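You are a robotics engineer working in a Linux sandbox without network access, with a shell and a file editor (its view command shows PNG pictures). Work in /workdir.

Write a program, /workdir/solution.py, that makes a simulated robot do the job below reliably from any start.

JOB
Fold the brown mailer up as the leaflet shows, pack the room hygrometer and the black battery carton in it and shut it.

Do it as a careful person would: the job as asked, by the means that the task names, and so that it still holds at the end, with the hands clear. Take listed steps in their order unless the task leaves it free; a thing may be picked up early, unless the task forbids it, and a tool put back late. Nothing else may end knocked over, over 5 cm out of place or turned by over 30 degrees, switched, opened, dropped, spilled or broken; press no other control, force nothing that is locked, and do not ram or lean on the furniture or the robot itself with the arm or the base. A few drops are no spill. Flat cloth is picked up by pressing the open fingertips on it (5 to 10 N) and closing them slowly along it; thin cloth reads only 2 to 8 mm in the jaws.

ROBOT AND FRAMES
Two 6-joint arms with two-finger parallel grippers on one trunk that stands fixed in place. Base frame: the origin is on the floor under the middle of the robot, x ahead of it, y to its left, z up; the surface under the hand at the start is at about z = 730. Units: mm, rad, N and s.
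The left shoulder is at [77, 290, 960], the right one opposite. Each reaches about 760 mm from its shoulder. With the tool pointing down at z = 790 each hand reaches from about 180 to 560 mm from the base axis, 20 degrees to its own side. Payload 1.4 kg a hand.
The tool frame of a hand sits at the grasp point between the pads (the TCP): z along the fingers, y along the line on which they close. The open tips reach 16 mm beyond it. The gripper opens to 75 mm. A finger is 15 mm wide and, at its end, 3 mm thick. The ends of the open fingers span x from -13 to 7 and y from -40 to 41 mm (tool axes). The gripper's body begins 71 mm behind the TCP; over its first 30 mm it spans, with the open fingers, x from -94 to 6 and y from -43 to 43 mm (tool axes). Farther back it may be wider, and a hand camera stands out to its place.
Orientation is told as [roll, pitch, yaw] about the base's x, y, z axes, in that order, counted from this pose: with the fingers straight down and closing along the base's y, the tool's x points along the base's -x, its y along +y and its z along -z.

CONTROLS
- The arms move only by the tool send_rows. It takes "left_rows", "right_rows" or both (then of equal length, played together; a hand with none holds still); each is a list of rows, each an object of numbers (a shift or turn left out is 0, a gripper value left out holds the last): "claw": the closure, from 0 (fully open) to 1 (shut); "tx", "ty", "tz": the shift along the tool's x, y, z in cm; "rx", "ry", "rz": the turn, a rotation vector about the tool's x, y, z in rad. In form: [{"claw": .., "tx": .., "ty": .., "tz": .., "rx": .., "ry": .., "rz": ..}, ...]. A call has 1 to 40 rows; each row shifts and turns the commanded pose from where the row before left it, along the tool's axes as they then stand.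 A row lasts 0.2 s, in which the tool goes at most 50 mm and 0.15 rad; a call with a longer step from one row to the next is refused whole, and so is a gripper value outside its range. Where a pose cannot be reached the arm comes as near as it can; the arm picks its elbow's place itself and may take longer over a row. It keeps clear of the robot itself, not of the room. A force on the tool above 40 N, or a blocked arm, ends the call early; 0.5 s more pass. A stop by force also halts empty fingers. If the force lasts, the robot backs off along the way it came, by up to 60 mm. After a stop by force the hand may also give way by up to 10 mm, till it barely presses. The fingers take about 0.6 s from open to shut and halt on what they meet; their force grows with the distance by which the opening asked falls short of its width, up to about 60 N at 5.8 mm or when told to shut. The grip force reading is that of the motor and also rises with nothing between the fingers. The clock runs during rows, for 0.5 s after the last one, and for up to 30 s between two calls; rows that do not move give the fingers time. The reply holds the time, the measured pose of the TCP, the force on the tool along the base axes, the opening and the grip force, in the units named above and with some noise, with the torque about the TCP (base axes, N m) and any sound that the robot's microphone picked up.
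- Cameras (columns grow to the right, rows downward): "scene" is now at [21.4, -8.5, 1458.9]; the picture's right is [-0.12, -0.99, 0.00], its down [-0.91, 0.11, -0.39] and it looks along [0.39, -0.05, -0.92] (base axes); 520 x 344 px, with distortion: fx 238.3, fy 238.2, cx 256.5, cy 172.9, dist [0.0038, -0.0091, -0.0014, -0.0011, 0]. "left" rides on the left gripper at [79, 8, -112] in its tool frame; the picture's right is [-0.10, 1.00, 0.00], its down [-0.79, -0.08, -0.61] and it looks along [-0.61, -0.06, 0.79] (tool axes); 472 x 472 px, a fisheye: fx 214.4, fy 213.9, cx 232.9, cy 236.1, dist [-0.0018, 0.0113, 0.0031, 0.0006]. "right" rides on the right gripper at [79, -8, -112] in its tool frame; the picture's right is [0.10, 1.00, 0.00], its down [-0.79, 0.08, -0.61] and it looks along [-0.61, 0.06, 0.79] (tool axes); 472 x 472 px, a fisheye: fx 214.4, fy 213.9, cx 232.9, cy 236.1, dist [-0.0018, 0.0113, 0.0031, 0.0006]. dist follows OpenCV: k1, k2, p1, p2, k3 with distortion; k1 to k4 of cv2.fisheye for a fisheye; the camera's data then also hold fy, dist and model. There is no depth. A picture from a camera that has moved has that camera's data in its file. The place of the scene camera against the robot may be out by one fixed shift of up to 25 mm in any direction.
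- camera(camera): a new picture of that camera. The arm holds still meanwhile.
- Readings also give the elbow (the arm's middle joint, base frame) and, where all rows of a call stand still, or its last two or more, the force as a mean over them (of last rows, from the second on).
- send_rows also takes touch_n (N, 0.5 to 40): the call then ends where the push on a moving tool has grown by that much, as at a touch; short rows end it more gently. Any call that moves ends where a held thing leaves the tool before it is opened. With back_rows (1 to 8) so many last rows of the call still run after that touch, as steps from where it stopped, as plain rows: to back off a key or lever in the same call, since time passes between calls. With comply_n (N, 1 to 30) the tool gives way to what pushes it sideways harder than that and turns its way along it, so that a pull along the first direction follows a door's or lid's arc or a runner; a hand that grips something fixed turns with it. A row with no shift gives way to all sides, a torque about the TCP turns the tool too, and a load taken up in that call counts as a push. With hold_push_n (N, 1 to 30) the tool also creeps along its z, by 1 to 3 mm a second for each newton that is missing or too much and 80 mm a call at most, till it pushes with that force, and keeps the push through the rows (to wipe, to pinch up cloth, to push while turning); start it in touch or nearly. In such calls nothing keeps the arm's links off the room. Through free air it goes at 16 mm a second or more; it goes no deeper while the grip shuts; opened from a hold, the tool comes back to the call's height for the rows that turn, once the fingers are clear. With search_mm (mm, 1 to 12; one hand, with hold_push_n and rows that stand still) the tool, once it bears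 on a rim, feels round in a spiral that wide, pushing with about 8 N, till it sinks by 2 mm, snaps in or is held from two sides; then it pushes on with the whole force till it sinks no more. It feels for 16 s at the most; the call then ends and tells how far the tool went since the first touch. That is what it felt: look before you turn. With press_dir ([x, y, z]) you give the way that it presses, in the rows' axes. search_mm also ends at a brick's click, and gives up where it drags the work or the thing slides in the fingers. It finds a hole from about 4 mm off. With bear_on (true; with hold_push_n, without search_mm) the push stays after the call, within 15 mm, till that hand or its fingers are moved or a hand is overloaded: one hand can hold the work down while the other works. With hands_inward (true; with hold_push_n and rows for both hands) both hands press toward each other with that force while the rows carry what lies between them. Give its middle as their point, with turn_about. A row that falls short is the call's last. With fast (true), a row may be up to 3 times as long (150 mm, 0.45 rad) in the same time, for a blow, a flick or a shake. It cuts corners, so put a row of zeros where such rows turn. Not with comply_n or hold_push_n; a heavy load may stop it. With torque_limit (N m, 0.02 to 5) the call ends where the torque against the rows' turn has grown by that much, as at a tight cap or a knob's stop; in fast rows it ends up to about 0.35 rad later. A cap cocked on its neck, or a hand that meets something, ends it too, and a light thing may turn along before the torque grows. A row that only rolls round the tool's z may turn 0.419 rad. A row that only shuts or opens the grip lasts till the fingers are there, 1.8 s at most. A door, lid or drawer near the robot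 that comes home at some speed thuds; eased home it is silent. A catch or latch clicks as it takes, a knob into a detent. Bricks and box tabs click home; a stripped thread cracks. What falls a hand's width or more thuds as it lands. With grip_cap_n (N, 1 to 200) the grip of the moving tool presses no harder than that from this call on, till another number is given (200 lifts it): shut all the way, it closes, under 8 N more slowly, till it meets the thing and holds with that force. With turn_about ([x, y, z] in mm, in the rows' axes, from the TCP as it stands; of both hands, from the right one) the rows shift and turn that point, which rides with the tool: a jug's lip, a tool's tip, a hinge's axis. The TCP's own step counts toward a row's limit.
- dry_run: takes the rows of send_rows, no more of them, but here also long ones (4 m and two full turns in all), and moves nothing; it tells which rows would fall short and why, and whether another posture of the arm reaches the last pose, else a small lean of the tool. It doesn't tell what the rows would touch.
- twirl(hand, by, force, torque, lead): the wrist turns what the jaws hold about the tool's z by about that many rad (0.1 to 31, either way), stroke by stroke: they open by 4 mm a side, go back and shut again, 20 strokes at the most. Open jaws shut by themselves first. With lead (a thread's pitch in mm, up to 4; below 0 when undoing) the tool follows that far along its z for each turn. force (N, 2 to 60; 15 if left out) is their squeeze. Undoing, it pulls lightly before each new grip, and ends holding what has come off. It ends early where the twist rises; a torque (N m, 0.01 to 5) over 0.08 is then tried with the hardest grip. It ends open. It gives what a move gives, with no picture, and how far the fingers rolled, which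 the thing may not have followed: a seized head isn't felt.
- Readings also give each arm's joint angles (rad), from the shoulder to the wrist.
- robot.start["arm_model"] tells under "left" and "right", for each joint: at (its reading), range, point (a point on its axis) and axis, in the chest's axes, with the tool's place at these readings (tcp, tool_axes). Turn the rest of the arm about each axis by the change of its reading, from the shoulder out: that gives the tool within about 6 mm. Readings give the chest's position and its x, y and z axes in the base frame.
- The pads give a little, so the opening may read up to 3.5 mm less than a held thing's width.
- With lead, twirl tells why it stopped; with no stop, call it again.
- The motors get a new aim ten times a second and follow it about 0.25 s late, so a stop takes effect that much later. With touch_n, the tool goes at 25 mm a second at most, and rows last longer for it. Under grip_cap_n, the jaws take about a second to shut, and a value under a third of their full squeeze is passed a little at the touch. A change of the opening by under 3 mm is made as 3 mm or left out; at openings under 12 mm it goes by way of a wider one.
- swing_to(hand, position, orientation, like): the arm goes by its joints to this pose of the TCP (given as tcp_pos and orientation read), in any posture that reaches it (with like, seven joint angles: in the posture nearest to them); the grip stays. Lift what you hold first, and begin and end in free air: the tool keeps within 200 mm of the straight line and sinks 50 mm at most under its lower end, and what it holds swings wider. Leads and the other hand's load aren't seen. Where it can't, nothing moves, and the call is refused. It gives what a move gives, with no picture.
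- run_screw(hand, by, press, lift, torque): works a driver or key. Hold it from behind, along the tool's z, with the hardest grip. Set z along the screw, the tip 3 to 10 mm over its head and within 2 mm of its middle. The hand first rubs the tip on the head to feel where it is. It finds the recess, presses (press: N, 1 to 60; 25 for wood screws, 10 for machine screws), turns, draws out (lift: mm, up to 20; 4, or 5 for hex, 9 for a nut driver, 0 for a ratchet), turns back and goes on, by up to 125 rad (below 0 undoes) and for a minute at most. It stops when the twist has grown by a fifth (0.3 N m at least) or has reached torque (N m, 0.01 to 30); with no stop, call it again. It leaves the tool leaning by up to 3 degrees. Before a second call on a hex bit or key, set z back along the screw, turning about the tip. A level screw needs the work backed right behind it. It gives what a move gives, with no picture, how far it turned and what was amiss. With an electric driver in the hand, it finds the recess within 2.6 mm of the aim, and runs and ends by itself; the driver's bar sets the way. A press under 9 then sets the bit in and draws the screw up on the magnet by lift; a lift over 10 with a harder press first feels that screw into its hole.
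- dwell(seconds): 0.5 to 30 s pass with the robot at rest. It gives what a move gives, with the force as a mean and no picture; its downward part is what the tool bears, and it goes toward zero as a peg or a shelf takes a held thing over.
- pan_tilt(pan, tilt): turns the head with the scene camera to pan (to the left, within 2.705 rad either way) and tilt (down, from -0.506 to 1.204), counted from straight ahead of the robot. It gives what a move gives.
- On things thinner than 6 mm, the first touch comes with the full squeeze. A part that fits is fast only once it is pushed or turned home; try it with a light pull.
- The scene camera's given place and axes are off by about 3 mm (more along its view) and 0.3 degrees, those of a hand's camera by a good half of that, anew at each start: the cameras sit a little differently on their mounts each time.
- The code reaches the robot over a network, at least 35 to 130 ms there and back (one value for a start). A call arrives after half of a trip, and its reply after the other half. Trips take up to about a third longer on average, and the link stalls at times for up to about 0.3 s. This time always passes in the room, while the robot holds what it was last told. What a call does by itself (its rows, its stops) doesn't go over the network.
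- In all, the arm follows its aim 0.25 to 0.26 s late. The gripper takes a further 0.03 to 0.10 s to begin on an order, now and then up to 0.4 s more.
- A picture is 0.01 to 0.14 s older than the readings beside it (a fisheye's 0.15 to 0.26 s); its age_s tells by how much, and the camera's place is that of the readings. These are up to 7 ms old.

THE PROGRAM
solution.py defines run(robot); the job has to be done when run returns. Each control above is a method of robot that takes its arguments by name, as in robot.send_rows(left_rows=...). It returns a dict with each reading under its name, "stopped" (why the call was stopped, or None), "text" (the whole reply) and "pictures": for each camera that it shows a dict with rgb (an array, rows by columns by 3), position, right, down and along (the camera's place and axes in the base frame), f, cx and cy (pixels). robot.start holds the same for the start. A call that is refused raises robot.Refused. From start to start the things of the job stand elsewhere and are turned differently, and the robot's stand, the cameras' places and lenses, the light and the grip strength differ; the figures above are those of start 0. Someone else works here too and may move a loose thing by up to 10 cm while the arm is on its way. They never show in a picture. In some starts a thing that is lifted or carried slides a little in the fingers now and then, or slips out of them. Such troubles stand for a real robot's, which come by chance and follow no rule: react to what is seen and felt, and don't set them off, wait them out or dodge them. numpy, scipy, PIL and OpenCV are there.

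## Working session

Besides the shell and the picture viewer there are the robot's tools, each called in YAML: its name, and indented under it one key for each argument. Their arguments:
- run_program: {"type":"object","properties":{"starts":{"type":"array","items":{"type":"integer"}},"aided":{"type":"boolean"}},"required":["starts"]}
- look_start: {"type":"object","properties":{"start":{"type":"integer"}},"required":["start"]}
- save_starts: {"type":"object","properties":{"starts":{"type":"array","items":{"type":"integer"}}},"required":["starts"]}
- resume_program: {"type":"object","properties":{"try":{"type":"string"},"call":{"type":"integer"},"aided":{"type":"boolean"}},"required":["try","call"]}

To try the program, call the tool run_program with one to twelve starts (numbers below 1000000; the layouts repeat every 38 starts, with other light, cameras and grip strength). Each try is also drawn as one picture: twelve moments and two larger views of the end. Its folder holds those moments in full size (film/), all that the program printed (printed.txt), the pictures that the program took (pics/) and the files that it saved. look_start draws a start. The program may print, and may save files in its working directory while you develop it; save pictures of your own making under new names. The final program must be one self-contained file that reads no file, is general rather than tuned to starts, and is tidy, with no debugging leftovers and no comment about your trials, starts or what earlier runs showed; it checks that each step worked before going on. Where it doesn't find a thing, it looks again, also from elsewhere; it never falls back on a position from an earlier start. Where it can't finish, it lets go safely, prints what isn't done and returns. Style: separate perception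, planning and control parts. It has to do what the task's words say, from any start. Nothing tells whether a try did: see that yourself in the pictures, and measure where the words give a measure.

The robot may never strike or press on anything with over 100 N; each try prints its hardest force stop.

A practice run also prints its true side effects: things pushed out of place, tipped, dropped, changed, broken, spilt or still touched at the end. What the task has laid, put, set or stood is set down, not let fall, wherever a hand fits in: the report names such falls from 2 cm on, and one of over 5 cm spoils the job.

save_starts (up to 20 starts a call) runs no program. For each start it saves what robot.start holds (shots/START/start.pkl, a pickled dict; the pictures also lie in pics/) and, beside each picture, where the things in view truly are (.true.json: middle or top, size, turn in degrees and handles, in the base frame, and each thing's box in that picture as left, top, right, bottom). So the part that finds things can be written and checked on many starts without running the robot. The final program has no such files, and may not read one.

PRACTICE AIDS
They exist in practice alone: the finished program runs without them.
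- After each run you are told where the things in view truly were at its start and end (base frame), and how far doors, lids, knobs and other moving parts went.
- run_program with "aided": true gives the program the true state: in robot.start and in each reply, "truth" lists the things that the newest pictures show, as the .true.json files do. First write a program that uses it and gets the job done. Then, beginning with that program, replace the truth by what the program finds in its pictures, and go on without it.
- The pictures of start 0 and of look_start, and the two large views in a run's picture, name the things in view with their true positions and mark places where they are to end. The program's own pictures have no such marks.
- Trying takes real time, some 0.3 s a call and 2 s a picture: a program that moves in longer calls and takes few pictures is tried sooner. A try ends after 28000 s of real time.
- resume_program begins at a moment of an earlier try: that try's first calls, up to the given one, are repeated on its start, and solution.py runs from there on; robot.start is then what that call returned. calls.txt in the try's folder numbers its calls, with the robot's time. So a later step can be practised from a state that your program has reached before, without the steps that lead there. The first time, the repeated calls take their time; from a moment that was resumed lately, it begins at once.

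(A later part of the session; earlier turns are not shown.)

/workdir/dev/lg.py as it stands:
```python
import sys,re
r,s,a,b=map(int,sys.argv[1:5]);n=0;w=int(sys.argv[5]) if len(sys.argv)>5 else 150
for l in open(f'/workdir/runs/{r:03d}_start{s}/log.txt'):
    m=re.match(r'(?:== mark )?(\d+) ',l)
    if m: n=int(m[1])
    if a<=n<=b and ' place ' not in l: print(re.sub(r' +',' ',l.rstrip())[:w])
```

run_program:
  starts: [29,21,31,1,0,15]
  aided: true

```text
start 29: the program ran to its end; ended at 1002 s after 518 calls; force stops 0; side effects: none; picture: runs/114_start29/film.png
truly, at the start (base frame, mm): brown mailer middle [273.0, 132.0, 731.0], turned -64.0 degrees; room hygrometer middle [280.0, 402.0, 740.0], turned -145.0 degrees; brown mailer inside top [276.0, 134.0, 733.0], turned -64.0 degrees; black battery carton middle [270.0, -261.0, 738.0], turned -8.0 degrees; brown mailer right front ear middle [246.0, -32.0, 731.0], turned to -0.0 degrees (shut 90.0, open 0.0); brown mailer right outer wall middle [335.0, 7.0, 731.0], turned to 0.0 degrees (shut 90.0, open 0.0); brown mailer right wall top middle [351.0, -24.0, 731.0], turned to 0.0 degrees (shut 90.0, open 0.0); brown mailer right inner wall middle [366.0, -55.0, 731.0], turned to 0.0 degrees (shut 90.0, open 0.0); brown mailer front wall middle [185.0, 88.0, 731.0], turned to 0.0 degrees (shut 90.0, open 0.0); brown mailer left back ear middle [299.0, 296.0, 731.0], turned to 0.0 degrees (shut 90.0, open 0.0); brown mailer right back ear middle [419.0, 55.0, 731.0], turned to 0.0 degrees (shut 90.0, open 0.0); brown mailer left wall top middle [195.0, 289.0, 731.0], turned to 0.0 degrees (shut 90.0, open 0.0); brown mailer left outer wall middle [210.0, 257.0, 731.0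], turned to 0.0 degrees (shut 90.0, open 0.0); brown mailer left lid wing middle [394.0, 327.0, 731.0], turned to 0.0 degrees (shut 90.0, open 0.0); brown mailer left inner wall middle [179.0, 319.0, 731.0], turned to 0.0 degrees (shut 90.0, open 0.0); brown mailer back wall middle [360.0, 176.0, 731.0], turned to -0.0 degrees (shut 90.0, open 0.0)
truly, at the end (base frame, mm): brown mailer middle [383.0, 38.0, 731.0], turned -90.0 degrees; black battery carton middle [372.0, -8.0, 741.0], turned -1.0 degrees; shield roof middle [395.0, 548.0, 738.0], turned -90.0 degrees; blue plug middle [374.0, -400.0, 736.0], turned 0.0 degrees; red plug middle [413.0, -428.0, 736.0], turned 0.0 degrees; thumb nut middle [468.0, 520.0, 737.0], turned -90.0 degrees; yellow plug middle [452.0, -400.0, 736.0], turned 0.0 degrees; thumb nut middle [468.0, 580.0, 737.0], turned -90.0 degrees; spacer middle [428.0, 650.0, 743.0], turned -90.0 degrees; green plug middle [491.0, -430.0, 735.0], turned 0.0 degrees; right peg strip middle [450.0, 650.0, 736.0], turned -90.0 degrees; spacer middle [472.0, 650.0, 743.0], turned -90.0 degrees; solar cell middle [528.0, 550.0, 735.0], turned -90.0 degrees; spacer middle [516.0, 650.0, 743.0], turned -90.0 degrees; shield base middle [415.0, 760.0, 787.0], turned -90.0 degrees; brown mailer left wall top middle [383.0, 143.0, 795.0], turned to 82.2 degrees (shut 90.0, open 0.0)
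truly, parts that move: brown mailer right front ear turns from 90 (shut) to 0 (open) degrees: -0 at the start, -57.3 to 168.8 on the way, 89.6 at the end; brown mailer right outer wall turns from 90 (shut) to 0 (open) degrees: 0 at the start, -0.5 to 90.4 on the way, 89.6 at the end; brown mailer right wall top turns from 90 (shut) to 0 (open) degrees: 0 at the start, 0 to 98.7 on the way, 80.1 at the end; brown mailer right inner wall turns from 90 (shut) to 0 (open) degrees: 0 at the start, 0 to 108.9 on the way, 99.1 at the end; brown mailer front wall turns from 90 (shut) to 0 (open) degrees: 0 at the start, 0 to 155.2 on the way, 89.2 at the end; brown mailer left back ear turns from 90 (shut) to 0 (open) degrees: 0 at the start, 0 to 162.6 on the way, 89.6 at the end; brown mailer right back ear turns from 90 (shut) to 0 (open) degrees: 0 at the start, 0 to 164.2 on the way, 89.6 at the end; brown mailer left wall top turns from 90 (shut) to 0 (open) degrees: 0 at the start, 0 to 99.4 on the way, 82.2 at the end

start 21: the program ran to its end; ended at 2559 s after 1547 calls; force stops 0; side effects: none; picture: runs/114_start21/film.png
truly, at the start (base frame, mm): brown mailer middle [281.0, -18.0, 731.0], turned -118.0 degrees; room hygrometer middle [272.0, 274.0, 740.0], turned -126.0 degrees; brown mailer inside top [285.0, -20.0, 733.0], turned -118.0 degrees; black battery carton middle [278.0, -413.0, 738.0], turned 78.0 degrees; brown mailer left outer wall middle [347.0, 105.0, 731.0], turned to 0.0 degrees (shut 90.0, open 0.0); brown mailer left wall top middle [364.0, 136.0, 731.0], turned to 0.0 degrees (shut 90.0, open 0.0); brown mailer left front ear middle [259.0, 146.0, 731.0], turned to -0.0 degrees (shut 90.0, open 0.0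); brown mailer left back ear middle [430.0, 55.0, 731.0], turned to 0.0 degrees (shut 90.0, open 0.0); brown mailer left inner wall middle [380.0, 166.0, 731.0], turned to 0.0 degrees (shut 90.0, open 0.0); brown mailer front wall middle [195.0, 28.0, 731.0], turned to 0.0 degrees (shut 90.0, open 0.0); brown mailer back wall middle [368.0, -65.0, 731.0], turned to -0.0 degrees (shut 90.0, open 0.0); brown mailer right back ear middle [303.0, -183.0, 731.0], turned to 0.0 degrees (shut 90.0, open 0.0); brown mailer right outer wall middle [215.0, -142.0, 731.0], turned to 0.0 degrees (shut 90.0, open 0.0); brown mailer right wall top middle [198.0, -172.0, 731.0], turned to 0.0 degrees (shut 90.0, open 0.0); brown mailer right inner wall middle [182.0, -203.0, 731.0], turned to 0.0 degrees (shut 90.0, open 0.0); brown mailer right lid wing middle [397.0, -217.0, 731.0], turned to 0.0 degrees (shut 90.0, open 0.0)
truly, at the end (base frame, mm): brown mailer middle [343.0, -83.0, 732.0], turned -53.0 degrees; room hygrometer middle [272.0, 274.0, 740.0], turned -126.0 degrees; brown mailer inside top [346.0, -81.0, 733.0], turned -53.0 degrees; black battery carton middle [278.0, -413.0, 738.0], turned 78.0 degrees; spacer middle [384.0, 500.0, 743.0], turned -90.0 degrees; blue plug middle [374.0, -550.0, 736.0], turned 0.0 degrees; shield roof middle [395.0, 398.0, 738.0], turned -90.0 degrees; spacer middle [428.0, 500.0, 743.0], turned -90.0 degrees; right peg strip middle [450.0, 500.0, 736.0], turned -90.0 degrees; shield base middle [415.0, 610.0, 787.0], turned -90.0 degrees; red plug middle [413.0, -578.0, 736.0], turned 0.0 degrees; spacer middle [472.0, 500.0, 743.0], turned -90.0 degrees; thumb nut middle [468.0, 430.0, 737.0], turned -90.0 degrees; yellow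 plug middle [452.0, -550.0, 736.0], turned 0.0 degrees; thumb nut middle [468.0, 370.0, 737.0], turned -90.0 degrees; spacer middle [516.0, 500.0, 743.0], turned -90.0 degrees
truly, parts that move: brown mailer left outer wall turns from 90 (shut) to 0 (open) degrees: 0 at the start, 0 to 0.3 on the way, 0 at the end; brown mailer left wall top turns from 90 (shut) to 0 (open) degrees: 0 at the start, 0 to 0.1 on the way, 0 at the end; brown mailer left front ear turns from 90 (shut) to 0 (open) degrees: -0 at the start, -0 to 0.1 on the way, 0 at the end; brown mailer left back ear turns from 90 (shut) to 0 (open) degrees: 0 at the start, 0 to 0.6 on the way, 0.6 at the end; brown mailer left inner wall turns from 90 (shut) to 0 (open) degrees: 0 at the start, 0 to 0 on the way, 0 at the end; brown mailer front wall turns from 90 (shut) to 0 (open) degrees: 0 at the start, -0.2 to 0 on the way, 0 at the end; brown mailer back wall turns from 90 (shut) to 0 (open) degrees: -0 at the start, -0.1 to -0 on the way, -0 at the end; brown mailer right back ear turns from 90 (shut) to 0 (open) degrees: 0 at the start, 0 to 0 on the way, 0 at the end

start 31: the program ran to its end; ended at 1171 s after 648 calls; force stops 0; side effects: none; picture: runs/114_start31/film.png
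truly, at the start (base frame, mm): brown mailer middle [296.0, 30.0, 731.0], turned -127.0 degrees; room hygrometer middle [257.0, 360.0, 740.0], turned 21.0 degrees; brown mailer inside top [299.0, 27.0, 733.0], turned -127.0 degrees; black battery carton middle [348.0, -300.0, 738.0], turned -68.0 degrees; brown mailer right back ear middle [291.0, -136.0, 731.0], turned to 0.0 degrees (shut 90.0, open 0.0); brown mailer right outer wall middle [211.0, -82.0, 731.0], turned to 0.0 degrees (shut 90.0, open 0.0); brown mailer back wall middle [374.0, -30.0, 731.0], turned to -0.0 degrees (shut 90.0, open 0.0); brown mailer right lid wing middle [379.0, -185.0, 731.0], turned to 0.0 degrees (shut 90.0, open 0.0); brown mailer right wall top middle [190.0, -110.0, 731.0], turned to 0.0 degrees (shut 90.0, open 0.0); brown mailer left front ear middle [300.0, 196.0, 731.0], turned to -0.0 degrees (shut 90.0, open 0.0); brown mailer right inner wall middle [169.0, -137.0, 731.0], turned to 0.0 degrees (shut 90.0, open 0.0); brown mailer lid middle [451.0, -88.0, 731.0], turned to 0.0 degrees (shut 90.0, open 0.0); brown mailer left outer wall middle [380.0, 141.0, 731.0], turned to 0.0 degrees (shut 90.0, open 0.0); brown mailer front wall middle [218.0, 89.0, 731.0], turned to 0.0 degrees (shut 90.0, open 0.0); brown mailer left wall top middle [401.0, 169.0, 731.0], turned to 0.0 degrees (shut 90.0, open 0.0); brown mailer left inner wall middle [422.0, 196.0, 731.0], turned to 0.0 degrees (shut 90.0, open 0.0)
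truly, at the end (base frame, mm): brown mailer middle [392.0, 7.0, 731.0], turned -91.0 degrees; black battery carton middle [379.0, -42.0, 741.0], turned -3.0 degrees; blue plug middle [374.0, -400.0, 736.0], turned 0.0 degrees; shield roof middle [395.0, 548.0, 738.0], turned -90.0 degrees; red plug middle [413.0, -428.0, 736.0], turned 0.0 degrees; yellow plug middle [452.0, -400.0, 736.0], turned 0.0 degrees; thumb nut middle [468.0, 520.0, 737.0], turned -90.0 degrees; thumb nut middle [468.0, 580.0, 737.0], turned -90.0 degrees; spacer middle [428.0, 650.0, 743.0], turned -90.0 degrees; green plug middle [491.0, -430.0, 735.0], turned 0.0 degrees; right peg strip middle [450.0, 650.0, 736.0], turned -90.0 degrees; spacer middle [472.0, 650.0, 743.0], turned -90.0 degrees; solar cell middle [528.0, 550.0, 735.0], turned -90.0 degrees; spacer middle [516.0, 650.0, 743.0], turned -90.0 degrees; shield base middle [415.0, 760.0, 787.0], turned -90.0 degrees; bronze filter cap middle [520.0, 698.0, 740.0], turned -90.0 degrees
truly, parts that move: brown mailer right back ear turns from 90 (shut) to 0 (open) degrees: 0 at the start, -0.1 to 170.2 on the way, 89.6 at the end; brown mailer right outer wall turns from 90 (shut) to 0 (open) degrees: 0 at the start, 0 to 90.4 on the way, 89.6 at the end; brown mailer back wall turns from 90 (shut) to 0 (open) degrees: -0 at the start, -0.1 to 91.2 on the way, 91.1 at the end; brown mailer right lid wing turns from 90 (shut) to 0 (open) degrees: 0 at the start, 0 to 172 on the way, 92.7 at the end; brown mailer right wall top turns from 90 (shut) to 0 (open) degrees: 0 at the start, -0.1 to 99.6 on the way, 80.4 at the end; brown mailer left front ear turns from 90 (shut) to 0 (open) degrees: -0 at the start, -25.9 to 169.4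 on the way, 89.6 at the end; brown mailer right inner wall turns from 90 (shut) to 0 (open) degrees: 0 at the start, -0.1 to 110.6 on the way, 98.9 at the end; brown mailer lid turns from 90 (shut) to 0 (open) degrees: 0 at the start, -1.4 to 91 on the way, 91 at the end

start 1: the program ran to its end; ended at 802 s after 407 calls; force stops 0; side effects: none; picture: runs/114_start1/film.png
truly, at the start (base frame, mm): brown mailer middle [306.0, -10.0, 731.0], turned -52.0 degrees; room hygrometer middle [357.0, 378.0, 740.0], turned -55.0 degrees; brown mailer inside top [309.0, -8.0, 733.0], turned -52.0 degrees; black battery carton middle [303.0, -278.0, 738.0], turned 141.0 degrees; brown mailer left back ear middle [300.0, 156.0, 731.0], turned to 0.0 degrees (shut 90.0, open 0.0); brown mailer front wall middle [229.0, -70.0, 731.0], turned to 0.0 degrees (shut 90.0, open 0.0); brown mailer left outer wall middle [221.0, 101.0, 731.0], turned to 0.0 degrees (shut 90.0, open 0.0); brown mailer left lid wing middle [388.0, 205.0, 731.0], turned to 0.0 degrees (shut 90.0, open 0.0); brown mailer left wall top middle [199.0, 128.0, 731.0], turned to 0.0 degrees (shut 90.0, open 0.0); brown mailer back wall middle [384.0, 50.0, 731.0], turned to -0.0 degrees (shut 90.0, open 0.0); brown mailer right front ear middle [312.0, -176.0, 731.0], turned to -0.0 degrees (shut 90.0, open 0.0); brown mailer left inner wall middle [178.0, 156.0, 731.0], turned to 0.0 degrees (shut 90.0, open 0.0); brown mailer right outer wall middle [392.0, -121.0, 731.0], turned to 0.0 degrees (shut 90.0, open 0.0); brown mailer lid middle [460.0, 109.0, 731.0], turned to 0.0 degrees (shut 90.0, open 0.0); brown mailer left front ear middle [147.0, 38.0, 731.0], turned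 to -0.0 degrees (shut 90.0, open 0.0); brown mailer right wall top middle [413.0, -148.0, 731.0], turned to 0.0 degrees (shut 90.0, open 0.0)
truly, at the end (base frame, mm): brown mailer middle [386.0, 41.0, 731.0], turned -90.0 degrees; blue plug middle [374.0, -450.0, 736.0], turned 0.0 degrees; shield roof middle [395.0, 498.0, 738.0], turned -90.0 degrees; red plug middle [413.0, -478.0, 736.0], turned 0.0 degrees; spacer middle [384.0, 600.0, 743.0], turned -90.0 degrees; spacer middle [428.0, 600.0, 743.0], turned -90.0 degrees; yellow plug middle [452.0, -450.0, 736.0], turned 0.0 degrees; thumb nut middle [468.0, 470.0, 737.0], turned -90.0 degrees; thumb nut middle [468.0, 530.0, 737.0], turned -90.0 degrees; right peg strip middle [450.0, 600.0, 736.0], turned -90.0 degrees; spacer middle [472.0, 600.0, 743.0], turned -90.0 degrees; green plug middle [491.0, -480.0, 735.0], turned 0.0 degrees; solar cell middle [528.0, 500.0, 735.0], turned -90.0 degrees; shield base middle [415.0, 710.0, 787.0], turned -90.0 degrees; spacer middle [516.0, 600.0, 743.0], turned -90.0 degrees; bronze filter cap middle [520.0, 648.0, 740.0], turned -90.0 degrees
truly, parts that move: brown mailer left back ear turns from 90 (shut) to 0 (open) degrees: 0 at the start, 0 to 164.7 on the way, 89.6 at the end; brown mailer front wall turns from 90 (shut) to 0 (open) degrees: 0 at the start, 0 to 148.2 on the way, 89.2 at the end; brown mailer left outer wall turns from 90 (shut) to 0 (open) degrees: 0 at the start, 0 to 90.4 on the way, 89.6 at the end; brown mailer left lid wing turns from 90 (shut) to 0 (open) degrees: 0 at the start, 0 to 172 on the way, 89.6 at the end; brown mailer left wall top turns from 90 (shut) to 0 (open) degrees: 0 at the start, 0 to 99 on the way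, 80.6 at the end; brown mailer back wall turns from 90 (shut) to 0 (open) degrees: -0 at the start, -0.7 to 91.2 on the way, 91 at the end; brown mailer right front ear turns from 90 (shut) to 0 (open) degrees: -0 at the start, -27 to 171.3 on the way, 89.6 at the end; brown mailer left inner wall turns from 90 (shut) to 0 (open) degrees: 0 at the start, 0 to 110 on the way, 98.7 at the end

start 0: the program ran to its end; ended at 1093 s after 585 calls; force stops 1, the hardest at 50 N; side effects: none; picture: runs/114_start0/film.png
truly, at the start (base frame, mm): brown mailer middle [339.0, -16.0, 731.0], turned -112.0 degrees; room hygrometer middle [310.0, 317.0, 740.0], turned 104.0 degrees; brown mailer inside top [343.0, -17.0, 733.0], turned -112.0 degrees; black battery carton middle [350.0, -377.0, 738.0], turned -1.0 degrees; brown mailer right back ear middle [379.0, -177.0, 731.0], turned to 0.0 degrees (shut 90.0, open 0.0); brown mailer right wall top middle [274.0, -178.0, 731.0], turned to 0.0 degrees (shut 90.0, open 0.0); brown mailer right outer wall middle [287.0, -146.0, 731.0], turned to 0.0 degrees (shut 90.0, open 0.0); brown mailer right inner wall middle [261.0, -210.0, 731.0], turned to 0.0 degrees (shut 90.0, open 0.0); brown mailer right lid wing middle [476.0, -201.0, 731.0], turned to 0.0 degrees (shut 90.0, open 0.0); brown mailer right front ear middle [199.0, -105.0, 731.0], turned to -0.0 degrees (shut 90.0, open 0.0); brown mailer back wall middle [430.0, -52.0, 731.0], turned to -0.0 degrees (shut 90.0, open 0.0); brown mailer left front ear middle [300.0, 146.0, 731.0], turned to -0.0 degrees (shut 90.0, open 0.0); brown mailer left outer wall middle [391.0, 114.0, 731.0], turned to 0.0 degrees (shut 90.0, open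 0.0); brown mailer left wall top middle [404.0, 147.0, 731.0], turned to 0.0 degrees (shut 90.0, open 0.0); brown mailer lid middle [520.0, -88.0, 731.0], turned to 0.0 degrees (shut 90.0, open 0.0); brown mailer left inner wall middle [417.0, 179.0, 731.0], turned to 0.0 degrees (shut 90.0, open 0.0)
truly, at the end (base frame, mm): brown mailer middle [401.0, -43.0, 731.0], turned -92.0 degrees; blue plug middle [374.0, -500.0, 736.0], turned 0.0 degrees; spacer middle [384.0, 550.0, 743.0], turned -90.0 degrees; shield roof middle [395.0, 448.0, 738.0], turned -90.0 degrees; red plug middle [413.0, -528.0, 736.0], turned 0.0 degrees; spacer middle [428.0, 550.0, 743.0], turned -90.0 degrees; yellow plug middle [452.0, -500.0, 736.0], turned 0.0 degrees; thumb nut middle [468.0, 480.0, 737.0], turned -90.0 degrees; right peg strip middle [450.0, 550.0, 736.0], turned -90.0 degrees; thumb nut middle [468.0, 420.0, 737.0], turned -90.0 degrees; spacer middle [472.0, 550.0, 743.0], turned -90.0 degrees; shield base middle [415.0, 660.0, 787.0], turned -90.0 degrees; green plug middle [491.0, -530.0, 735.0], turned 0.0 degrees; spacer middle [516.0, 550.0, 743.0], turned -90.0 degrees; solar cell middle [528.0, 450.0, 735.0], turned -90.0 degrees; bronze filter cap middle [520.0, 598.0, 740.0], turned -90.0 degrees
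truly, parts that move: brown mailer right back ear turns from 90 (shut) to 0 (open) degrees: 0 at the start, 0 to 164.1 on the way, 89.6 at the end; brown mailer right wall top turns from 90 (shut) to 0 (open) degrees: 0 at the start, 0 to 99.4 on the way, 81.5 at the end; brown mailer right outer wall turns from 90 (shut) to 0 (open) degrees: 0 at the start, -0.2 to 90.4 on the way, 89.6 at the end; brown mailer right inner wall turns from 90 (shut) to 0 (open) degrees: 0 at the start, 0 to 99.4 on the way, 97.8 at the end; brown mailer right lid wing turns from 90 (shut) to 0 (open) degrees: 0 at the start, 0 to 172 on the way, 94.1 at the end; brown mailer right front ear turns from 90 (shut) to 0 (open) degrees: -0 at the start, -14.5 to 168.4 on the way, 89.6 at the end; brown mailer back wall turns from 90 (shut) to 0 (open) degrees: -0 at the start, -0.7 to 91.2 on the way, 91 at the end; brown mailer left front ear turns from 90 (shut) to 0 (open) degrees: -0 at the start, -27.8 to 170.6 on the way, 89.6 at the end

start 15: the program ran to its end; ended at 737 s after 384 calls; force stops 0; side effects: none; picture: runs/114_start15/film.png
truly, at the start (base frame, mm): brown mailer middle [338.0, 69.0, 731.0], turned -101.0 degrees; room hygrometer middle [265.0, 370.0, 740.0], turned 85.0 degrees; brown mailer inside top [342.0, 69.0, 733.0], turned -101.0 degrees; black battery carton middle [359.0, -254.0, 738.0], turned -44.0 degrees; brown mailer right wall top middle [306.0, -103.0, 731.0], turned to 0.0 degrees (shut 90.0, open 0.0); brown mailer right outer wall middle [312.0, -68.0, 731.0], turned to 0.0 degrees (shut 90.0, open 0.0); brown mailer right inner wall middle [299.0, -136.0, 731.0], turned to 0.0 degrees (shut 90.0, open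 0.0); brown mailer right back ear middle [408.0, -81.0, 731.0], turned to 0.0 degrees (shut 90.0, open 0.0); brown mailer left outer wall middle [364.0, 207.0, 731.0], turned to 0.0 degrees (shut 90.0, open 0.0); brown mailer right front ear middle [218.0, -45.0, 731.0], turned to -0.0 degrees (shut 90.0, open 0.0); brown mailer left wall top middle [371.0, 241.0, 731.0], turned to 0.0 degrees (shut 90.0, open 0.0); brown mailer left front ear middle [268.0, 220.0, 731.0], turned to -0.0 degrees (shut 90.0, open 0.0); brown mailer left inner wall middle [377.0, 275.0, 731.0], turned to 0.0 degrees (shut 90.0, open 0.0); brown mailer left back ear middle [458.0, 184.0, 731.0], turned to 0.0 degrees (shut 90.0, open 0.0); brown mailer front wall middle [242.0, 87.0, 731.0], turned to 0.0 degrees (shut 90.0, open 0.0); brown mailer back wall middle [435.0, 51.0, 731.0], turned to -0.0 degrees (shut 90.0, open 0.0)
truly, at the end (base frame, mm): brown mailer middle [390.0, 47.0, 731.0], turned -91.0 degrees; black battery carton middle [380.0, 3.0, 741.0], turned 0.0 degrees; blue plug middle [374.0, -400.0, 736.0], turned 0.0 degrees; shield roof middle [395.0, 548.0, 738.0], turned -90.0 degrees; red plug middle [413.0, -428.0, 736.0], turned 0.0 degrees; yellow plug middle [452.0, -400.0, 736.0], turned 0.0 degrees; thumb nut middle [468.0, 520.0, 737.0], turned -90.0 degrees; thumb nut middle [468.0, 580.0, 737.0], turned -90.0 degrees; green plug middle [491.0, -430.0, 735.0], turned 0.0 degrees; right peg strip middle [450.0, 650.0, 736.0], turned -90.0 degrees; spacer middle [472.0, 650.0, 743.0], turned -90.0 degrees; solar cell middle [528.0, 550.0, 735.0], turned -90.0 degrees; spacer middle [516.0, 650.0, 743.0], turned -90.0 degrees; shield base middle [415.0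, 760.0, 787.0], turned -90.0 degrees; brown mailer left wall top middle [392.0, 152.0, 795.0], turned to 81.4 degrees (shut 90.0, open 0.0); brown mailer left front ear middle [355.0, 153.0, 762.0], turned to 89.6 degrees (shut 90.0, open 0.0)
truly, parts that move: brown mailer right wall top turns from 90 (shut) to 0 (open) degrees: 0 at the start, 0 to 99 on the way, 80.7 at the end; brown mailer right outer wall turns from 90 (shut) to 0 (open) degrees: 0 at the start, -0.3 to 90.4 on the way, 89.6 at the end; brown mailer right inner wall turns from 90 (shut) to 0 (open) degrees: 0 at the start, 0 to 107.8 on the way, 98.5 at the end; brown mailer right back ear turns from 90 (shut) to 0 (open) degrees: 0 at the start, 0 to 170.6 on the way, 89.6 at the end; brown mailer left outer wall turns from 90 (shut) to 0 (open) degrees: 0 at the start, 0 to 90.4 on the way, 89.6 at the end; brown mailer right front ear turns from 90 (shut) to 0 (open) degrees: -0 at the start, -28.8 to 168.5 on the way, 89.6 at the end; brown mailer left wall top turns from 90 (shut) to 0 (open) degrees: 0 at the start, 0 to 99.6 on the way, 81.4 at the end; brown mailer left front ear turns from 90 (shut) to 0 (open) degrees: -0 at the start, -28.8 to 170.6 on the way, 89.6 at the end
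```

```bash
cd /workdir; grep '!!\|EXC\|END' runs/114_*/log.txt | cut -c1-260
```

```text
runs/114_start0/log.txt:!! Trouble in raising the front wall: the front wall does not stay up ['raise_front:64']
runs/114_start0/log.txt:!! The mailer is folded, packed and shut. 
runs/114_start0/log.txt:END 585 rbe=90 rt=82 ro=90 ri=98 rw=94 rfe=90 B=91 lfe=90 lo=90 lt=82 L=91 li=98 F=89 lbe=90 lw=90 T=89
runs/114_start1/log.txt:!! The mailer is folded, packed and shut. 
runs/114_start1/log.txt:END 407 lbe=90 F=89 lo=90 lw=90 lt=81 B=91 rfe=90 li=99 ro=90 L=91 lfe=90 rt=82 ri=97 rbe=90 rw=94 T=88
runs/114_start15/log.txt:!! The mailer is folded, packed and shut. 
runs/114_start15/log.txt:END 384 rt=81 ro=90 ri=98 rbe=90 lo=90 rfe=90 lt=81 lfe=90 li=98 lbe=90 F=89 B=91 lw=91 rw=94 L=91 T=89
runs/114_start21/log.txt:!! Trouble in raising the front wall: the front wall does not stay up ['raise_front:64']
runs/114_start21/log.txt:!! Trouble in raising the front wall: the front wall does not stay up ['raise_front:64']
runs/114_start21/log.txt:!! Trouble in raising the front wall: the front wall does not stay up ['raise_front:64']
runs/114_start21/log.txt:!! Trouble in raising the front wall: the front wall does not stay up ['raise_front:64']
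runs/114_start21/log.txt:!! Not done: raising the front wall; setting the front wall upright; folding the ears of one side; folding the ears of the other side; rolling one side wall; rolling the other side wall; packing the hygr 
runs/114_start21/log.txt:END 1547 lo=0 lt=0 lfe=0 lbe=1 li=0 F=0 B=-0 rbe=0 ro=0 rt=0 ri=-0 rw=0 lw=0 L=0 rfe=0
runs/114_start29/log.txt:!! Trouble in folding the ears of the other side: an ear does not stay folded ['second_ears:98', 'fold_ears:90']
runs/114_start29/log.txt:!! The mailer is folded, packed and shut. 
runs/114_start29/log.txt:END 518 rfe=90 ro=90 rt=80 ri=99 F=89 lbe=90 rbe=90 lt=82 lo=90 lw=90 li=97 B=91 rw=92 lfe=90 L=91 T=89
runs/114_start31/log.txt:!! Trouble in raising the front wall: the front wall does not stay up ['raise_front:64']
runs/114_start31/log.txt:!! The mailer is folded, packed and shut. 
runs/114_start31/log.txt:END 648 rbe=90 ro=90 B=91 rw=93 rt=80 lfe=90 ri=99 L=91 lo=90 F=89 lt=82 li=98 lbe=90 lw=90 rfe=90 T=89
```

```bash
cd /workdir; for s in 21 0 31 29 1 15; do echo "#### $s"; grep '== mark\|F~\|!!' runs/114_start$s/log.txt | awk '/first_ears/{exit} {print}' | grep 'mark' | cut -c1-70 | head -16 | tr '\n' ';' | sed 's/== mark//g; s/  */ /g'; echo; done; python3 dev/lg.py 114 21 0 130 150 | head -120
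```

```text
#### 21
 0 survey 0,0,0 t0; 3 raise_front 272,-7,-118 t3; 39 pinch_front 323,-87,-62 t78; 134 pinch_front 323,-79,-56 t224; 166 pinch_front 318,-80,-57 t281; 260 pinch_front 320,-97,-57 t428; 310 pinch_front 316,-97,-59 t511; 351 pinch_front 316,-96,-58 t581; 385 raise_front 335,-84,-53 t640; 413 pinch_front 315,-92,-61 t692; 508 pinch_front 323,-100,-57 t840; 549 pinch_front 317,-100,-57 t910; 626 pinch_front 319,-97,-59 t1033; 720 pinch_front 320,-98,-58 t1179; 761 pinch_front 319,-96,-57 t1249; 795 raise_front 343,-81,-52 t1308;
#### 0
 0 survey 0,0,0 t0; 3 raise_front 333,-28,-112 t3; 4 pinch_front 333,-28,-112 t11; 98 pinch_front 344,0,-105 t146; 119 pinch_front 329,-37,-104 t188; 132 pinch_front 334,-39,-104 t214; 156 pinch_front 334,-19,-96 t264; 244 pinch_front 324,-20,-91 t406; 268 raise_front 333,-21,-89 t458; 278 pinch_front 359,-26,-95 t478; 290 pinch_front 361,-28,-95 t502; 303 set_front 355,-30,-96 t530; 306 press_front 356,-28,-96 t538; 317 press_front 352,-30,-96 t556;
#### 31
 0 survey 0,0,0 t0; 3 raise_front 284,31,-127 t3; 22 pinch_front 321,62,-116 t46; 99 pinch_front 329,38,-118 t163; 158 pinch_front 325,39,-116 t256; 199 pinch_front 326,41,-117 t323; 258 pinch_front 329,39,-113 t417; 285 pinch_front 319,48,-118 t466; 321 raise_front 337,33,-119 t531; 331 pinch_front 321,47,-117 t555; 355 set_front 313,46,-120 t595; 370 press_front 335,38,-92 t625; 381 press_front 332,36,-92 t643;
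#### 29
 0 survey 0,0,0 t0; 3 raise_front 269,124,-63 t3; 30 pinch_front 328,36,-116 t60; 125 pinch_front 334,38,-119 t205; 146 pinch_front 322,30,-116 t248; 170 pinch_front 323,46,-116 t294; 184 set_front 318,45,-118 t323; 197 press_front 328,19,-86 t351; 207 press_front 324,19,-87 t368;
#### 1
 0 survey 0,0,0 t0; 3 raise_front 291,-2,-52 t3; 22 pinch_front 329,41,-75 t45; 35 pinch_front 333,43,-75 t72; 47 pinch_front 338,45,-75 t95; 70 pinch_front 336,65,-77 t142; 93 pinch_front 334,66,-80 t185; 108 pinch_front 348,72,-80 t218; 122 set_front 348,70,-79 t248; 135 press_front 339,79,-90 t271; 145 press_front 336,79,-89 t287;
#### 15
 0 survey 0,0,0 t0; 3 raise_front 346,63,-100 t3; 30 pinch_front 345,127,-102 t50; 46 pinch_front 354,124,-103 t78; 59 pinch_front 359,123,-104 t101; 74 pinch_front 359,122,-104 t130; 88 set_front 361,123,-107 t159; 101 press_front 355,81,-90 t183; 111 press_front 353,80,-90 t200;
== mark 0 survey 0,0,0 t0
1 survey:44 l 268,482,241 e-2,2,1 F3,1,1 g75 r 268,-480,239 e-2,0,-1 F-2,1,-2 g75 box281,-18,1,y-118
3 LOOK s q0.70 c0 n144 s83,40,78,-47 at 272,-7,-118 box6,13,1,y0
3 SPOT s ometer 268,284,-124 off -4,10,y2
3 SPOT s carton 268,-396,78 off -10,17,y0
== mark 3 raise_front 272,-7,-118 t3
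4 drag:98 l -144,143,67 e3,-1,-3 F-1,-4,-1 g75 r 148,142,67 e1,-1,-3 F0,0,2 g75 box6,13,1,y0
5 LOOK l q0.52 c2 n121 tip -145,128,67 box6,1,1,y0
6 LOOK r q0.65 c1 n101 tip 137,129,65 box1,0,1,y0
7 drag:103 l -143,141,-2 e4,-2,-2 F1,-4,10 g0/34 r 148,143,-1 e1,0,-1 F0,-1,10 g0/39 box1,0,1,y0
8 drag:106 l -125,43,-1 e4,6,1 F-3,4,5 g0/35 r 50,213,0 e-1,-7,1 F7,-2,6 g0/39 box47,17,2,y39
9 drag:114 l -127,140,69 e1,0,-1 F1,1,-1 g75 r 129,133,68 e0,-3,-2 F-1,1,-1 g75 box-18,-5,2,y-5
10 LOOK l q0.54 c3 n125 tip -120,136,70 box0,0,2,y-0
11 LOOK r q0.63 c1 n108 tip 136,147,66 box0,0,2,y-0
12 drag:98 l -188,83,69 e0,-1,-1 F3,1,-1 g75 r 190,82,67 e2,-2,-3 F0,4,0 g75 box0,0,2,y-0
13 LOOK l q0.56 c4 n80 tip -186,85,67 box1,0,2,y0
14 LOOK r q0.62 c0 n131 tip 190,83,67 box0,0,2,y0
15 drag:103 l -188,82,-3 e0,-2,-3 F1,0,8 g0/37 r 189,82,-2 e1,-2,-2 F-1,1,10 g0/38 box0,0,2,y0
16 drag:106 l -159,58,-3 e8,10,0 F-2,4,3 g0/36 r 162,127,-1 e-2,-29,1 r-6,-1,0 F2,-9,6 g0/38 box11,-3,2,y2
17 drag:111 l -157,54,-4 e18,16,0 r3,-4,0 F-1,5,4 g0/36 r 157,153,-1 e-8,-31,1 r-7,1,0 F2,-11,7 g0/38 box14,-4,2,y3
18 drag:114 l -168,77,69 e-1,-1,-1 F-1,1,-2 g75 r 173,75,71 e1,0,1 F2,1,-1 g75 box-18,-36,2,y-15
19 LOOK l q0.56 c14 n95 tip -174,72,69 box-1,-2,2,y-1
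20 LOOK r q0.60 c2 n140 tip 161,156,70 box1,1,2,y-1
21 drag:98 l -188,83,69 e0,0,-1 F-2,-3,1 g75 r 186,-88,68 e-2,-3,-2 F1,3,-1 g75 box1,1,2,y-1
22 LOOK l q0.56 c0 n73 tip -188,83,69 box1,1,2,y-1
23 LOOK r q0.62 c1 n69 tip 187,-86,67 box2,2,2,y-1
24 drag:103 l -188,84,-2 e0,0,-2 F2,-1,8 g0/37 r 187,-85,-2 e-1,-1,-2 F-1,2,7 g0/34 box2,2,2,y-1
25 drag:106 l -174,66,-2 e2,1,1 F-1,3,2 g0/37 r 191,27,-3 e-6,10,0 F1,-3,6 g0/34 box7,48,2,y15
26 drag:111 l -173,65,-2 e4,1,1 F-1,4,5 g0/38 r 194,27,-3 e-8,21,-1 r4,2,0 F-1,3,6 g0/35 box8,48,2,y15
27 drag:114 l -177,72,70 e-1,-2,0 F-1,0,-1 g75 r 178,-64,68 e-1,0,-2 F0,1,-2 g75 box0,7,2,y1
28 LOOK l q0.61 c1 n79 tip -173,70,70 box2,1,2,y-0
29 LOOK r q0.64 c0 n86 tip 179,-75,69 box2,1,2,y-0
30 drag:98 l -190,82,69 e-2,-2,-1 F3,1,-1 g75 r 187,-86,67 e-1,-1,-3 F2,4,0 g75 box2,1,2,y-0
31 LOOK l q0.59 c1 n75 tip -189,81,70 box3,1,2,y-0
32 LOOK r q0.65 c0 n87 tip 187,-86,67 box2,1,2,y-0
33 drag:103 l -188,83,-3 e0,-1,-3 F1,-1,9 g0/37 r 187,-85,-3 e-1,-1,-3 F0,1,9 g0/36 box2,1,2,y-0
34 drag:106 l -169,88,-2 e-11,-3,1 F-7,-3,5 g0/37 r 179,-83,-2 e6,3,1 F3,5,8 g0/36 box2,1,2,y-0
35 drag:111 l -147,98,-2 e-1,4,1 F-7,-2,7 g0/38 r 178,-83,-2 e11,6,0 F7,4,8 g0/36 box19,3,2,y-3
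36 drag:114 l -168,84,69 e1,0,-1 F1,1,-3 g75 r 186,-71,68 e2,0,-2 F0,0,-2 g75 box10,0,2,y3
37 LOOK l q0.62 c1 n87 tip -173,93,69 box2,0,2,y0
38 LOOK r q0.65 c0 n97 tip 175,-79,68 box2,0,2,y0
39 lay_out:40 l -527,217,240 e-1,-1,0 F0,0,-1 g75 box2,0,2,y0 [spacer -470,367,13,y-28]
== mark 39 pinch_front 323,-87,-62 t78
40 pinch_front:138 r 85,-140,28 e1,-3,-2 F0,3,-2 g75 box2,0,2,y0
41 LOOK r q0.55 c4 n104 tip 87,-143,29 box3,0,2,y0
42 pinch_front:139 r 84,-139,12 e0,-1,0 F1,-1,1 g68 box3,0,2,y0 [spacer -490,328,13,y-28]
43 pinch_front:140 r 95,-95,-3 e11,26,-3 r6,-2,2 F2,2,19 g68 box-2,32,2,y6
44 pinch_front:144 r 95,-95,-3 e11,26,-3 r6,-2,1 F1,2,18 g68 box-2,32,2,y6
45 pinch_front:144 r 96,-92,-2 e12,29,-2 r6,-2,1 F0,0,17 g68 box-2,32,2,y6
46 pinch_front:144 r 95,-92,-2 e11,29,-2 r6,-2,2 F2,-1,18 g68 box-2,32,2,y6
47 pinch_front:144 r 95,-92,-2 e11,29,-2 r6,-2,2 F1,1,16 g68 box-2,32,2,y6
48 pinch_front:144 r 95,-91,-2 e11,29,-2 r6,-2,2 F1,0,18 g68 box-2,32,2,y6
49 pinch_front:144 r 95,-91,-2 e11,29,-2 r6,-2,2 F1,0,18 g68 box-2,32,2,y6
50 pinch_front:144 r 95,-91,-2 e11,30,-2 r6,-2,2 F1,1,18 g68 box-2,32,2,y6
51 pinch_front:144 r 95,-91,-2 e11,30,-2 r6,-2,2 F1,-1,19 g68 box-2,32,2,y6
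52 pinch_front:144 r 96,-91,-3 e12,30,-3 r6,-2,2 F2,1,20 g68 box-2,32,2,y6
53 pinch_front:144 r 96,-91,-3 e12,30,-3 r6,-2,2 F1,0,18 g68 box-2,32,2,y6
54 pinch_front:144 r 95,-91,-2 e11,30,-2 r6,-2,1 F1,1,18 g68 box-2,32,2,y6
55 pinch_front:144 r 95,-91,-3 e11,30,-3 r6,-2,2 F2,0,19 g68 box-2,32,2,y6
56 pinch_front:145 r 95,-98,-3 e11,22,-3 r5,-2,2 F2,-4,21 g52/5 box-2,32,2,y6
57 pinch_front:148 r 92,-41,-1 e8,20,2 r4,-1,1 F1,-1,22 g51/2 box-2,32,2,y6
58 pinch_front:149 r 92,-31,-2 e8,30,1 r6,-1,0 F3,1,21 g29 box-2,32,2,y6
59 pinch_front:150 r 90,-21,-13 e6,40,-10 r9,0,1 F2,4,17 g0/38 box-2,29,2,y6
60 pinch_front:152 r 83,-61,41 e-1,0,-1 F0,3,-2 g75 box-4,23,2,y5 [spacer -469,367,13,y-28] CLEAR 53,525,1
61 LOOK r q0.60 c6 n97 s41,43,20 tip 80,-91,41 box0,-1,2,y0 F~-2(-0)/0.5
62 drag:98 l -189,84,70 e-1,0,0 F0,0,1 g75 r 188,-83,71 e0,1,1 F-1,-3,1 g75 box0,-1,2,y0
63 LOOK l q0.63 c2 n78 tip -187,89,71 box2,1,2,y-0
64 LOOK r q0.66 c0 n97 tip 189,-82,71 box2,2,2,y-0
65 drag:103 l -190,85,-2 e-1,1,-2 F0,1,8 g0/39 r 188,-83,-2 e0,1,-2 F0,1,9 g0/34 box2,2,2,y-0
66 drag:106 l -176,62,-2 e2,12,0 F0,7,6 g0/39 r 175,-86,-2 e14,22,0 r5,-3,0 F5,6,7 g0/34 box3,1,2,y-0
67 drag:111 l -173,51,-1 e8,12,0 F0,8,6 g0/39 r 166,-97,-3 e18,33,-1 r7,-4,0 F7,6,7 g0/34 box4,-9,2,y1
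68 drag:114 l -174,76,69 e0,1,-1 F0,-1,-2 g75 r 184,-64,68 e1,0,-2 F0,1,-2 g75 box10,17,2,y4
69 LOOK l q0.62 c2 n79 tip -177,71,69 box2,2,2,y1
70 LOOK r q0.65 c0 n93 tip 171,-91,68 box2,2,2,y0
71 drag:98 l -187,83,68 e1,-1,-2 F3,0,-1 g75 r 188,-83,69 e0,1,-1 F0,-3,0 g75 box2,2,2,y0
72 LOOK l q0.65 c0 n78 tip -187,83,68 box2,2,2,y0
73 LOOK r q0.65 c0 n96 tip 188,-83,69 box2,2,2,y0
74 drag:103 l -188,84,-2 e0,0,-2 F1,0,9 g0/36 r 188,-83,-2 e0,1,-2 F1,2,7 g0/38 box2,2,2,y0
75 drag:106 l -184,76,-1 e-6,10,1 F1,7,5 g0/36 r 172,-84,-2 e12,12,0 r3,-2,0 F7,3,7 g0/39 box2,2,2,y0
76 drag:111 l -180,68,-2 e-7,12,1 F-5,7,9 g0/37 r 165,-86,-2 e16,22,0 r5,-3,0 F8,4,7 g0/39 box2,2,2,y0
77 drag:114 l -180,77,69 e0,0,-1 F-2,-1,-2 g75 r 183,-64,68 e0,1,-2 F0,1,-2 g75 box9,17,2,y3
78 LOOK l q0.61 c2 n77 tip -183,72,69 box3,2,2,y-0
79 LOOK r q0.65 c0 n95 tip 172,-90,68 box3,1,2,y-0
80 drag:98 l -187,84,69 e1,0,-1 F2,0,0 g75 r 187,-83,69 e-1,1,-1 F-2,-3,1 g75 box3,1,2,y-0
81 LOOK l q0.62 c0 n77 tip -187,84,69 box3,1,2,y-0
82 LOOK r q0.64 c1 n97 tip 186,-83,69 box3,1,2,y-0
83 drag:103 l -187,84,-3 e1,0,-3 F0,-1,9 g0/36 r 187,-84,-2 e-1,0,-2 F-1,0,8 g0/34 box3,1,2,y-0
84 drag:106 l -182,73,-2 e-5,8,1 F0,7,6 g0/37 r 175,-84,-2 e12,11,0 r2,-3,0 F5,4,6 g0/34 box3,1,2,y-0
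85 drag:111 l -177,63,-2 e-5,6,1 F-5,5,8 g0/36 r 167,-86,-2 e16,20,0 r4,-3,0 F7,4,7 g0/34 box3,1,2,y-0
86 drag:114 l -178,74,70 e1,1,0 F1,0,-2 g75 r 183,-67,69 e0,-2,-1 F0,1,-3 g75 box9,17,2,y3
87 LOOK l q0.61 c2 n78 tip -180,69,70 box3,2,2,y-0
88 LOOK r q0.66 c0 n94 tip 172,-94,69 box3,1,2,y-0
89 drag:98 l -187,85,70 e1,1,0 F0,0,-1 g75 r 187,-85,69 e-2,-1,-1 F-2,-3,0 g75 box3,1,2,y-0
90 LOOK l q0.61 c0 n78 tip -187,86,70 box3,1,2,y-0
91 LOOK r q0.66 c0 n96 tip 186,-85,69 box2,1,2,y-0
92 drag:103 l -188,85,-2 e0,1,-2 F0,0,9 g0/39 r 186,-85,-2 e-2,-1,-2 F-2,-1,8 g0/38 box2,1,2,y-0
93 drag:106 l -181,72,-2 e-4,8,1 F1,8,6 g0/39 r 174,-84,-2 e12,11,0 r2,-3,0 F6,3,7 g0/39 box2,1,2,y-0
94 drag:111 l -173,54,-2 e0,-2,1 F-4,3,4 g0/39 r 169,-86,-2 e18,20,0 r4,-4,0 F7,4,7 g0/39 box5,-3,2,y2
95 drag:114 l -174,65,70 e1,0,0 F1,0,-2 g75 r 187,-65,69 e2,1,-1 F0,1,-1 g75 box11,13,2,y5
96 LOOK l q0.57 c2 n80 tip -177,68,70 box3,2,2,y0
97 LOOK r q0.64 c0 n95 tip 172,-91,68 box3,1,2,y0
98 drag:98 l -189,84,69 e-1,0,-1 F3,1,-1 g75 r 187,-83,69 e-1,1,-1 F-2,-2,0 g75 box3,1,2,y0
99 LOOK l q0.59 c1 n78 tip -190,84,69 box2,1,2,y0
100 LOOK r q0.65 c0 n96 tip 187,-83,69 box2,1,2,y0
101 drag:103 l -188,84,-2 e0,0,-2 F2,0,9 g0/36 r 187,-85,-2 e-1,-1,-2 F1,0,8 g0/38 box2,1,2,y0
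102 drag:106 l -185,81,-2 e-7,8,0 F-2,-1,8 g0/36 r 163,-87,-2 e5,8,0 F6,4,6 g0/38 box0,2,2,y-1
103 drag:111 l -184,79,-2 e-13,14,1 r2,3,0 F-4,3,8 g0/36 r 162,-87,-2 e9,16,0 r4,-2,0 F7,4,6 g0/37 box0,2,2,y-1
104 drag:114 l -186,79,71 e0,-1,1 F0,0,-1 g75 r 183,-65,69 e0,2,-1 F0,2,-2 g75 box8,13,2,y4
105 LOOK l q0.61 c1 n80 tip -186,82,71 box2,2,2,y-0
106 LOOK r q0.64 c0 n97 tip 171,-89,69 box2,2,2,y-0
107 drag:98 l -188,85,70 e0,1,0 F4,1,-2 g75 r 188,-82,70 e-1,2,0 F-2,-2,1 g75 box2,2,2,y-0
108 LOOK l q0.62 c1 n76 tip -188,85,70 box2,2,2,y-0
109 LOOK r q0.65 c0 n96 tip 187,-82,70 box2,2,2,y-0
110 drag:103 l -189,84,-2 e-1,0,-2 F0,0,9 g0/34 r 187,-84,-2 e-2,1,-2 F0,0,8 g0/35 box2,2,2,y-0
111 drag:106 l -186,81,-1 e-10,9,1 r1,3,0 F-5,0,7 g0/34 r 172,-82,-2 e10,11,0 r3,-3,0 F6,3,8 g0/36 box2,2,2,y-0
112 drag:111 l -185,80,-1 e-20,17,1 r3,5,0 F-7,3,7 g0/35 r 168,-84,-2 e16,20,0 r4,-3,0 F8,6,6 g0/36 box2,2,2,y-0
113 drag:114 l -190,82,71 e0,0,1 F0,-1,-2 g75 r 184,-63,70 e0,2,0 F1,0,-2 g75 box8,13,2,y4
114 LOOK l q0.62 c1 n78 tip -190,84,70 box2,2,2,y0
115 LOOK r q0.65 c0 n99 tip 174,-88,70 box2,1,2,y-0
116 drag:98 l -188,84,69 e0,0,-1 F4,1,-1 g75 r 188,-82,71 e0,2,1 F-1,-3,0 g75 box2,1,2,y-0
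```

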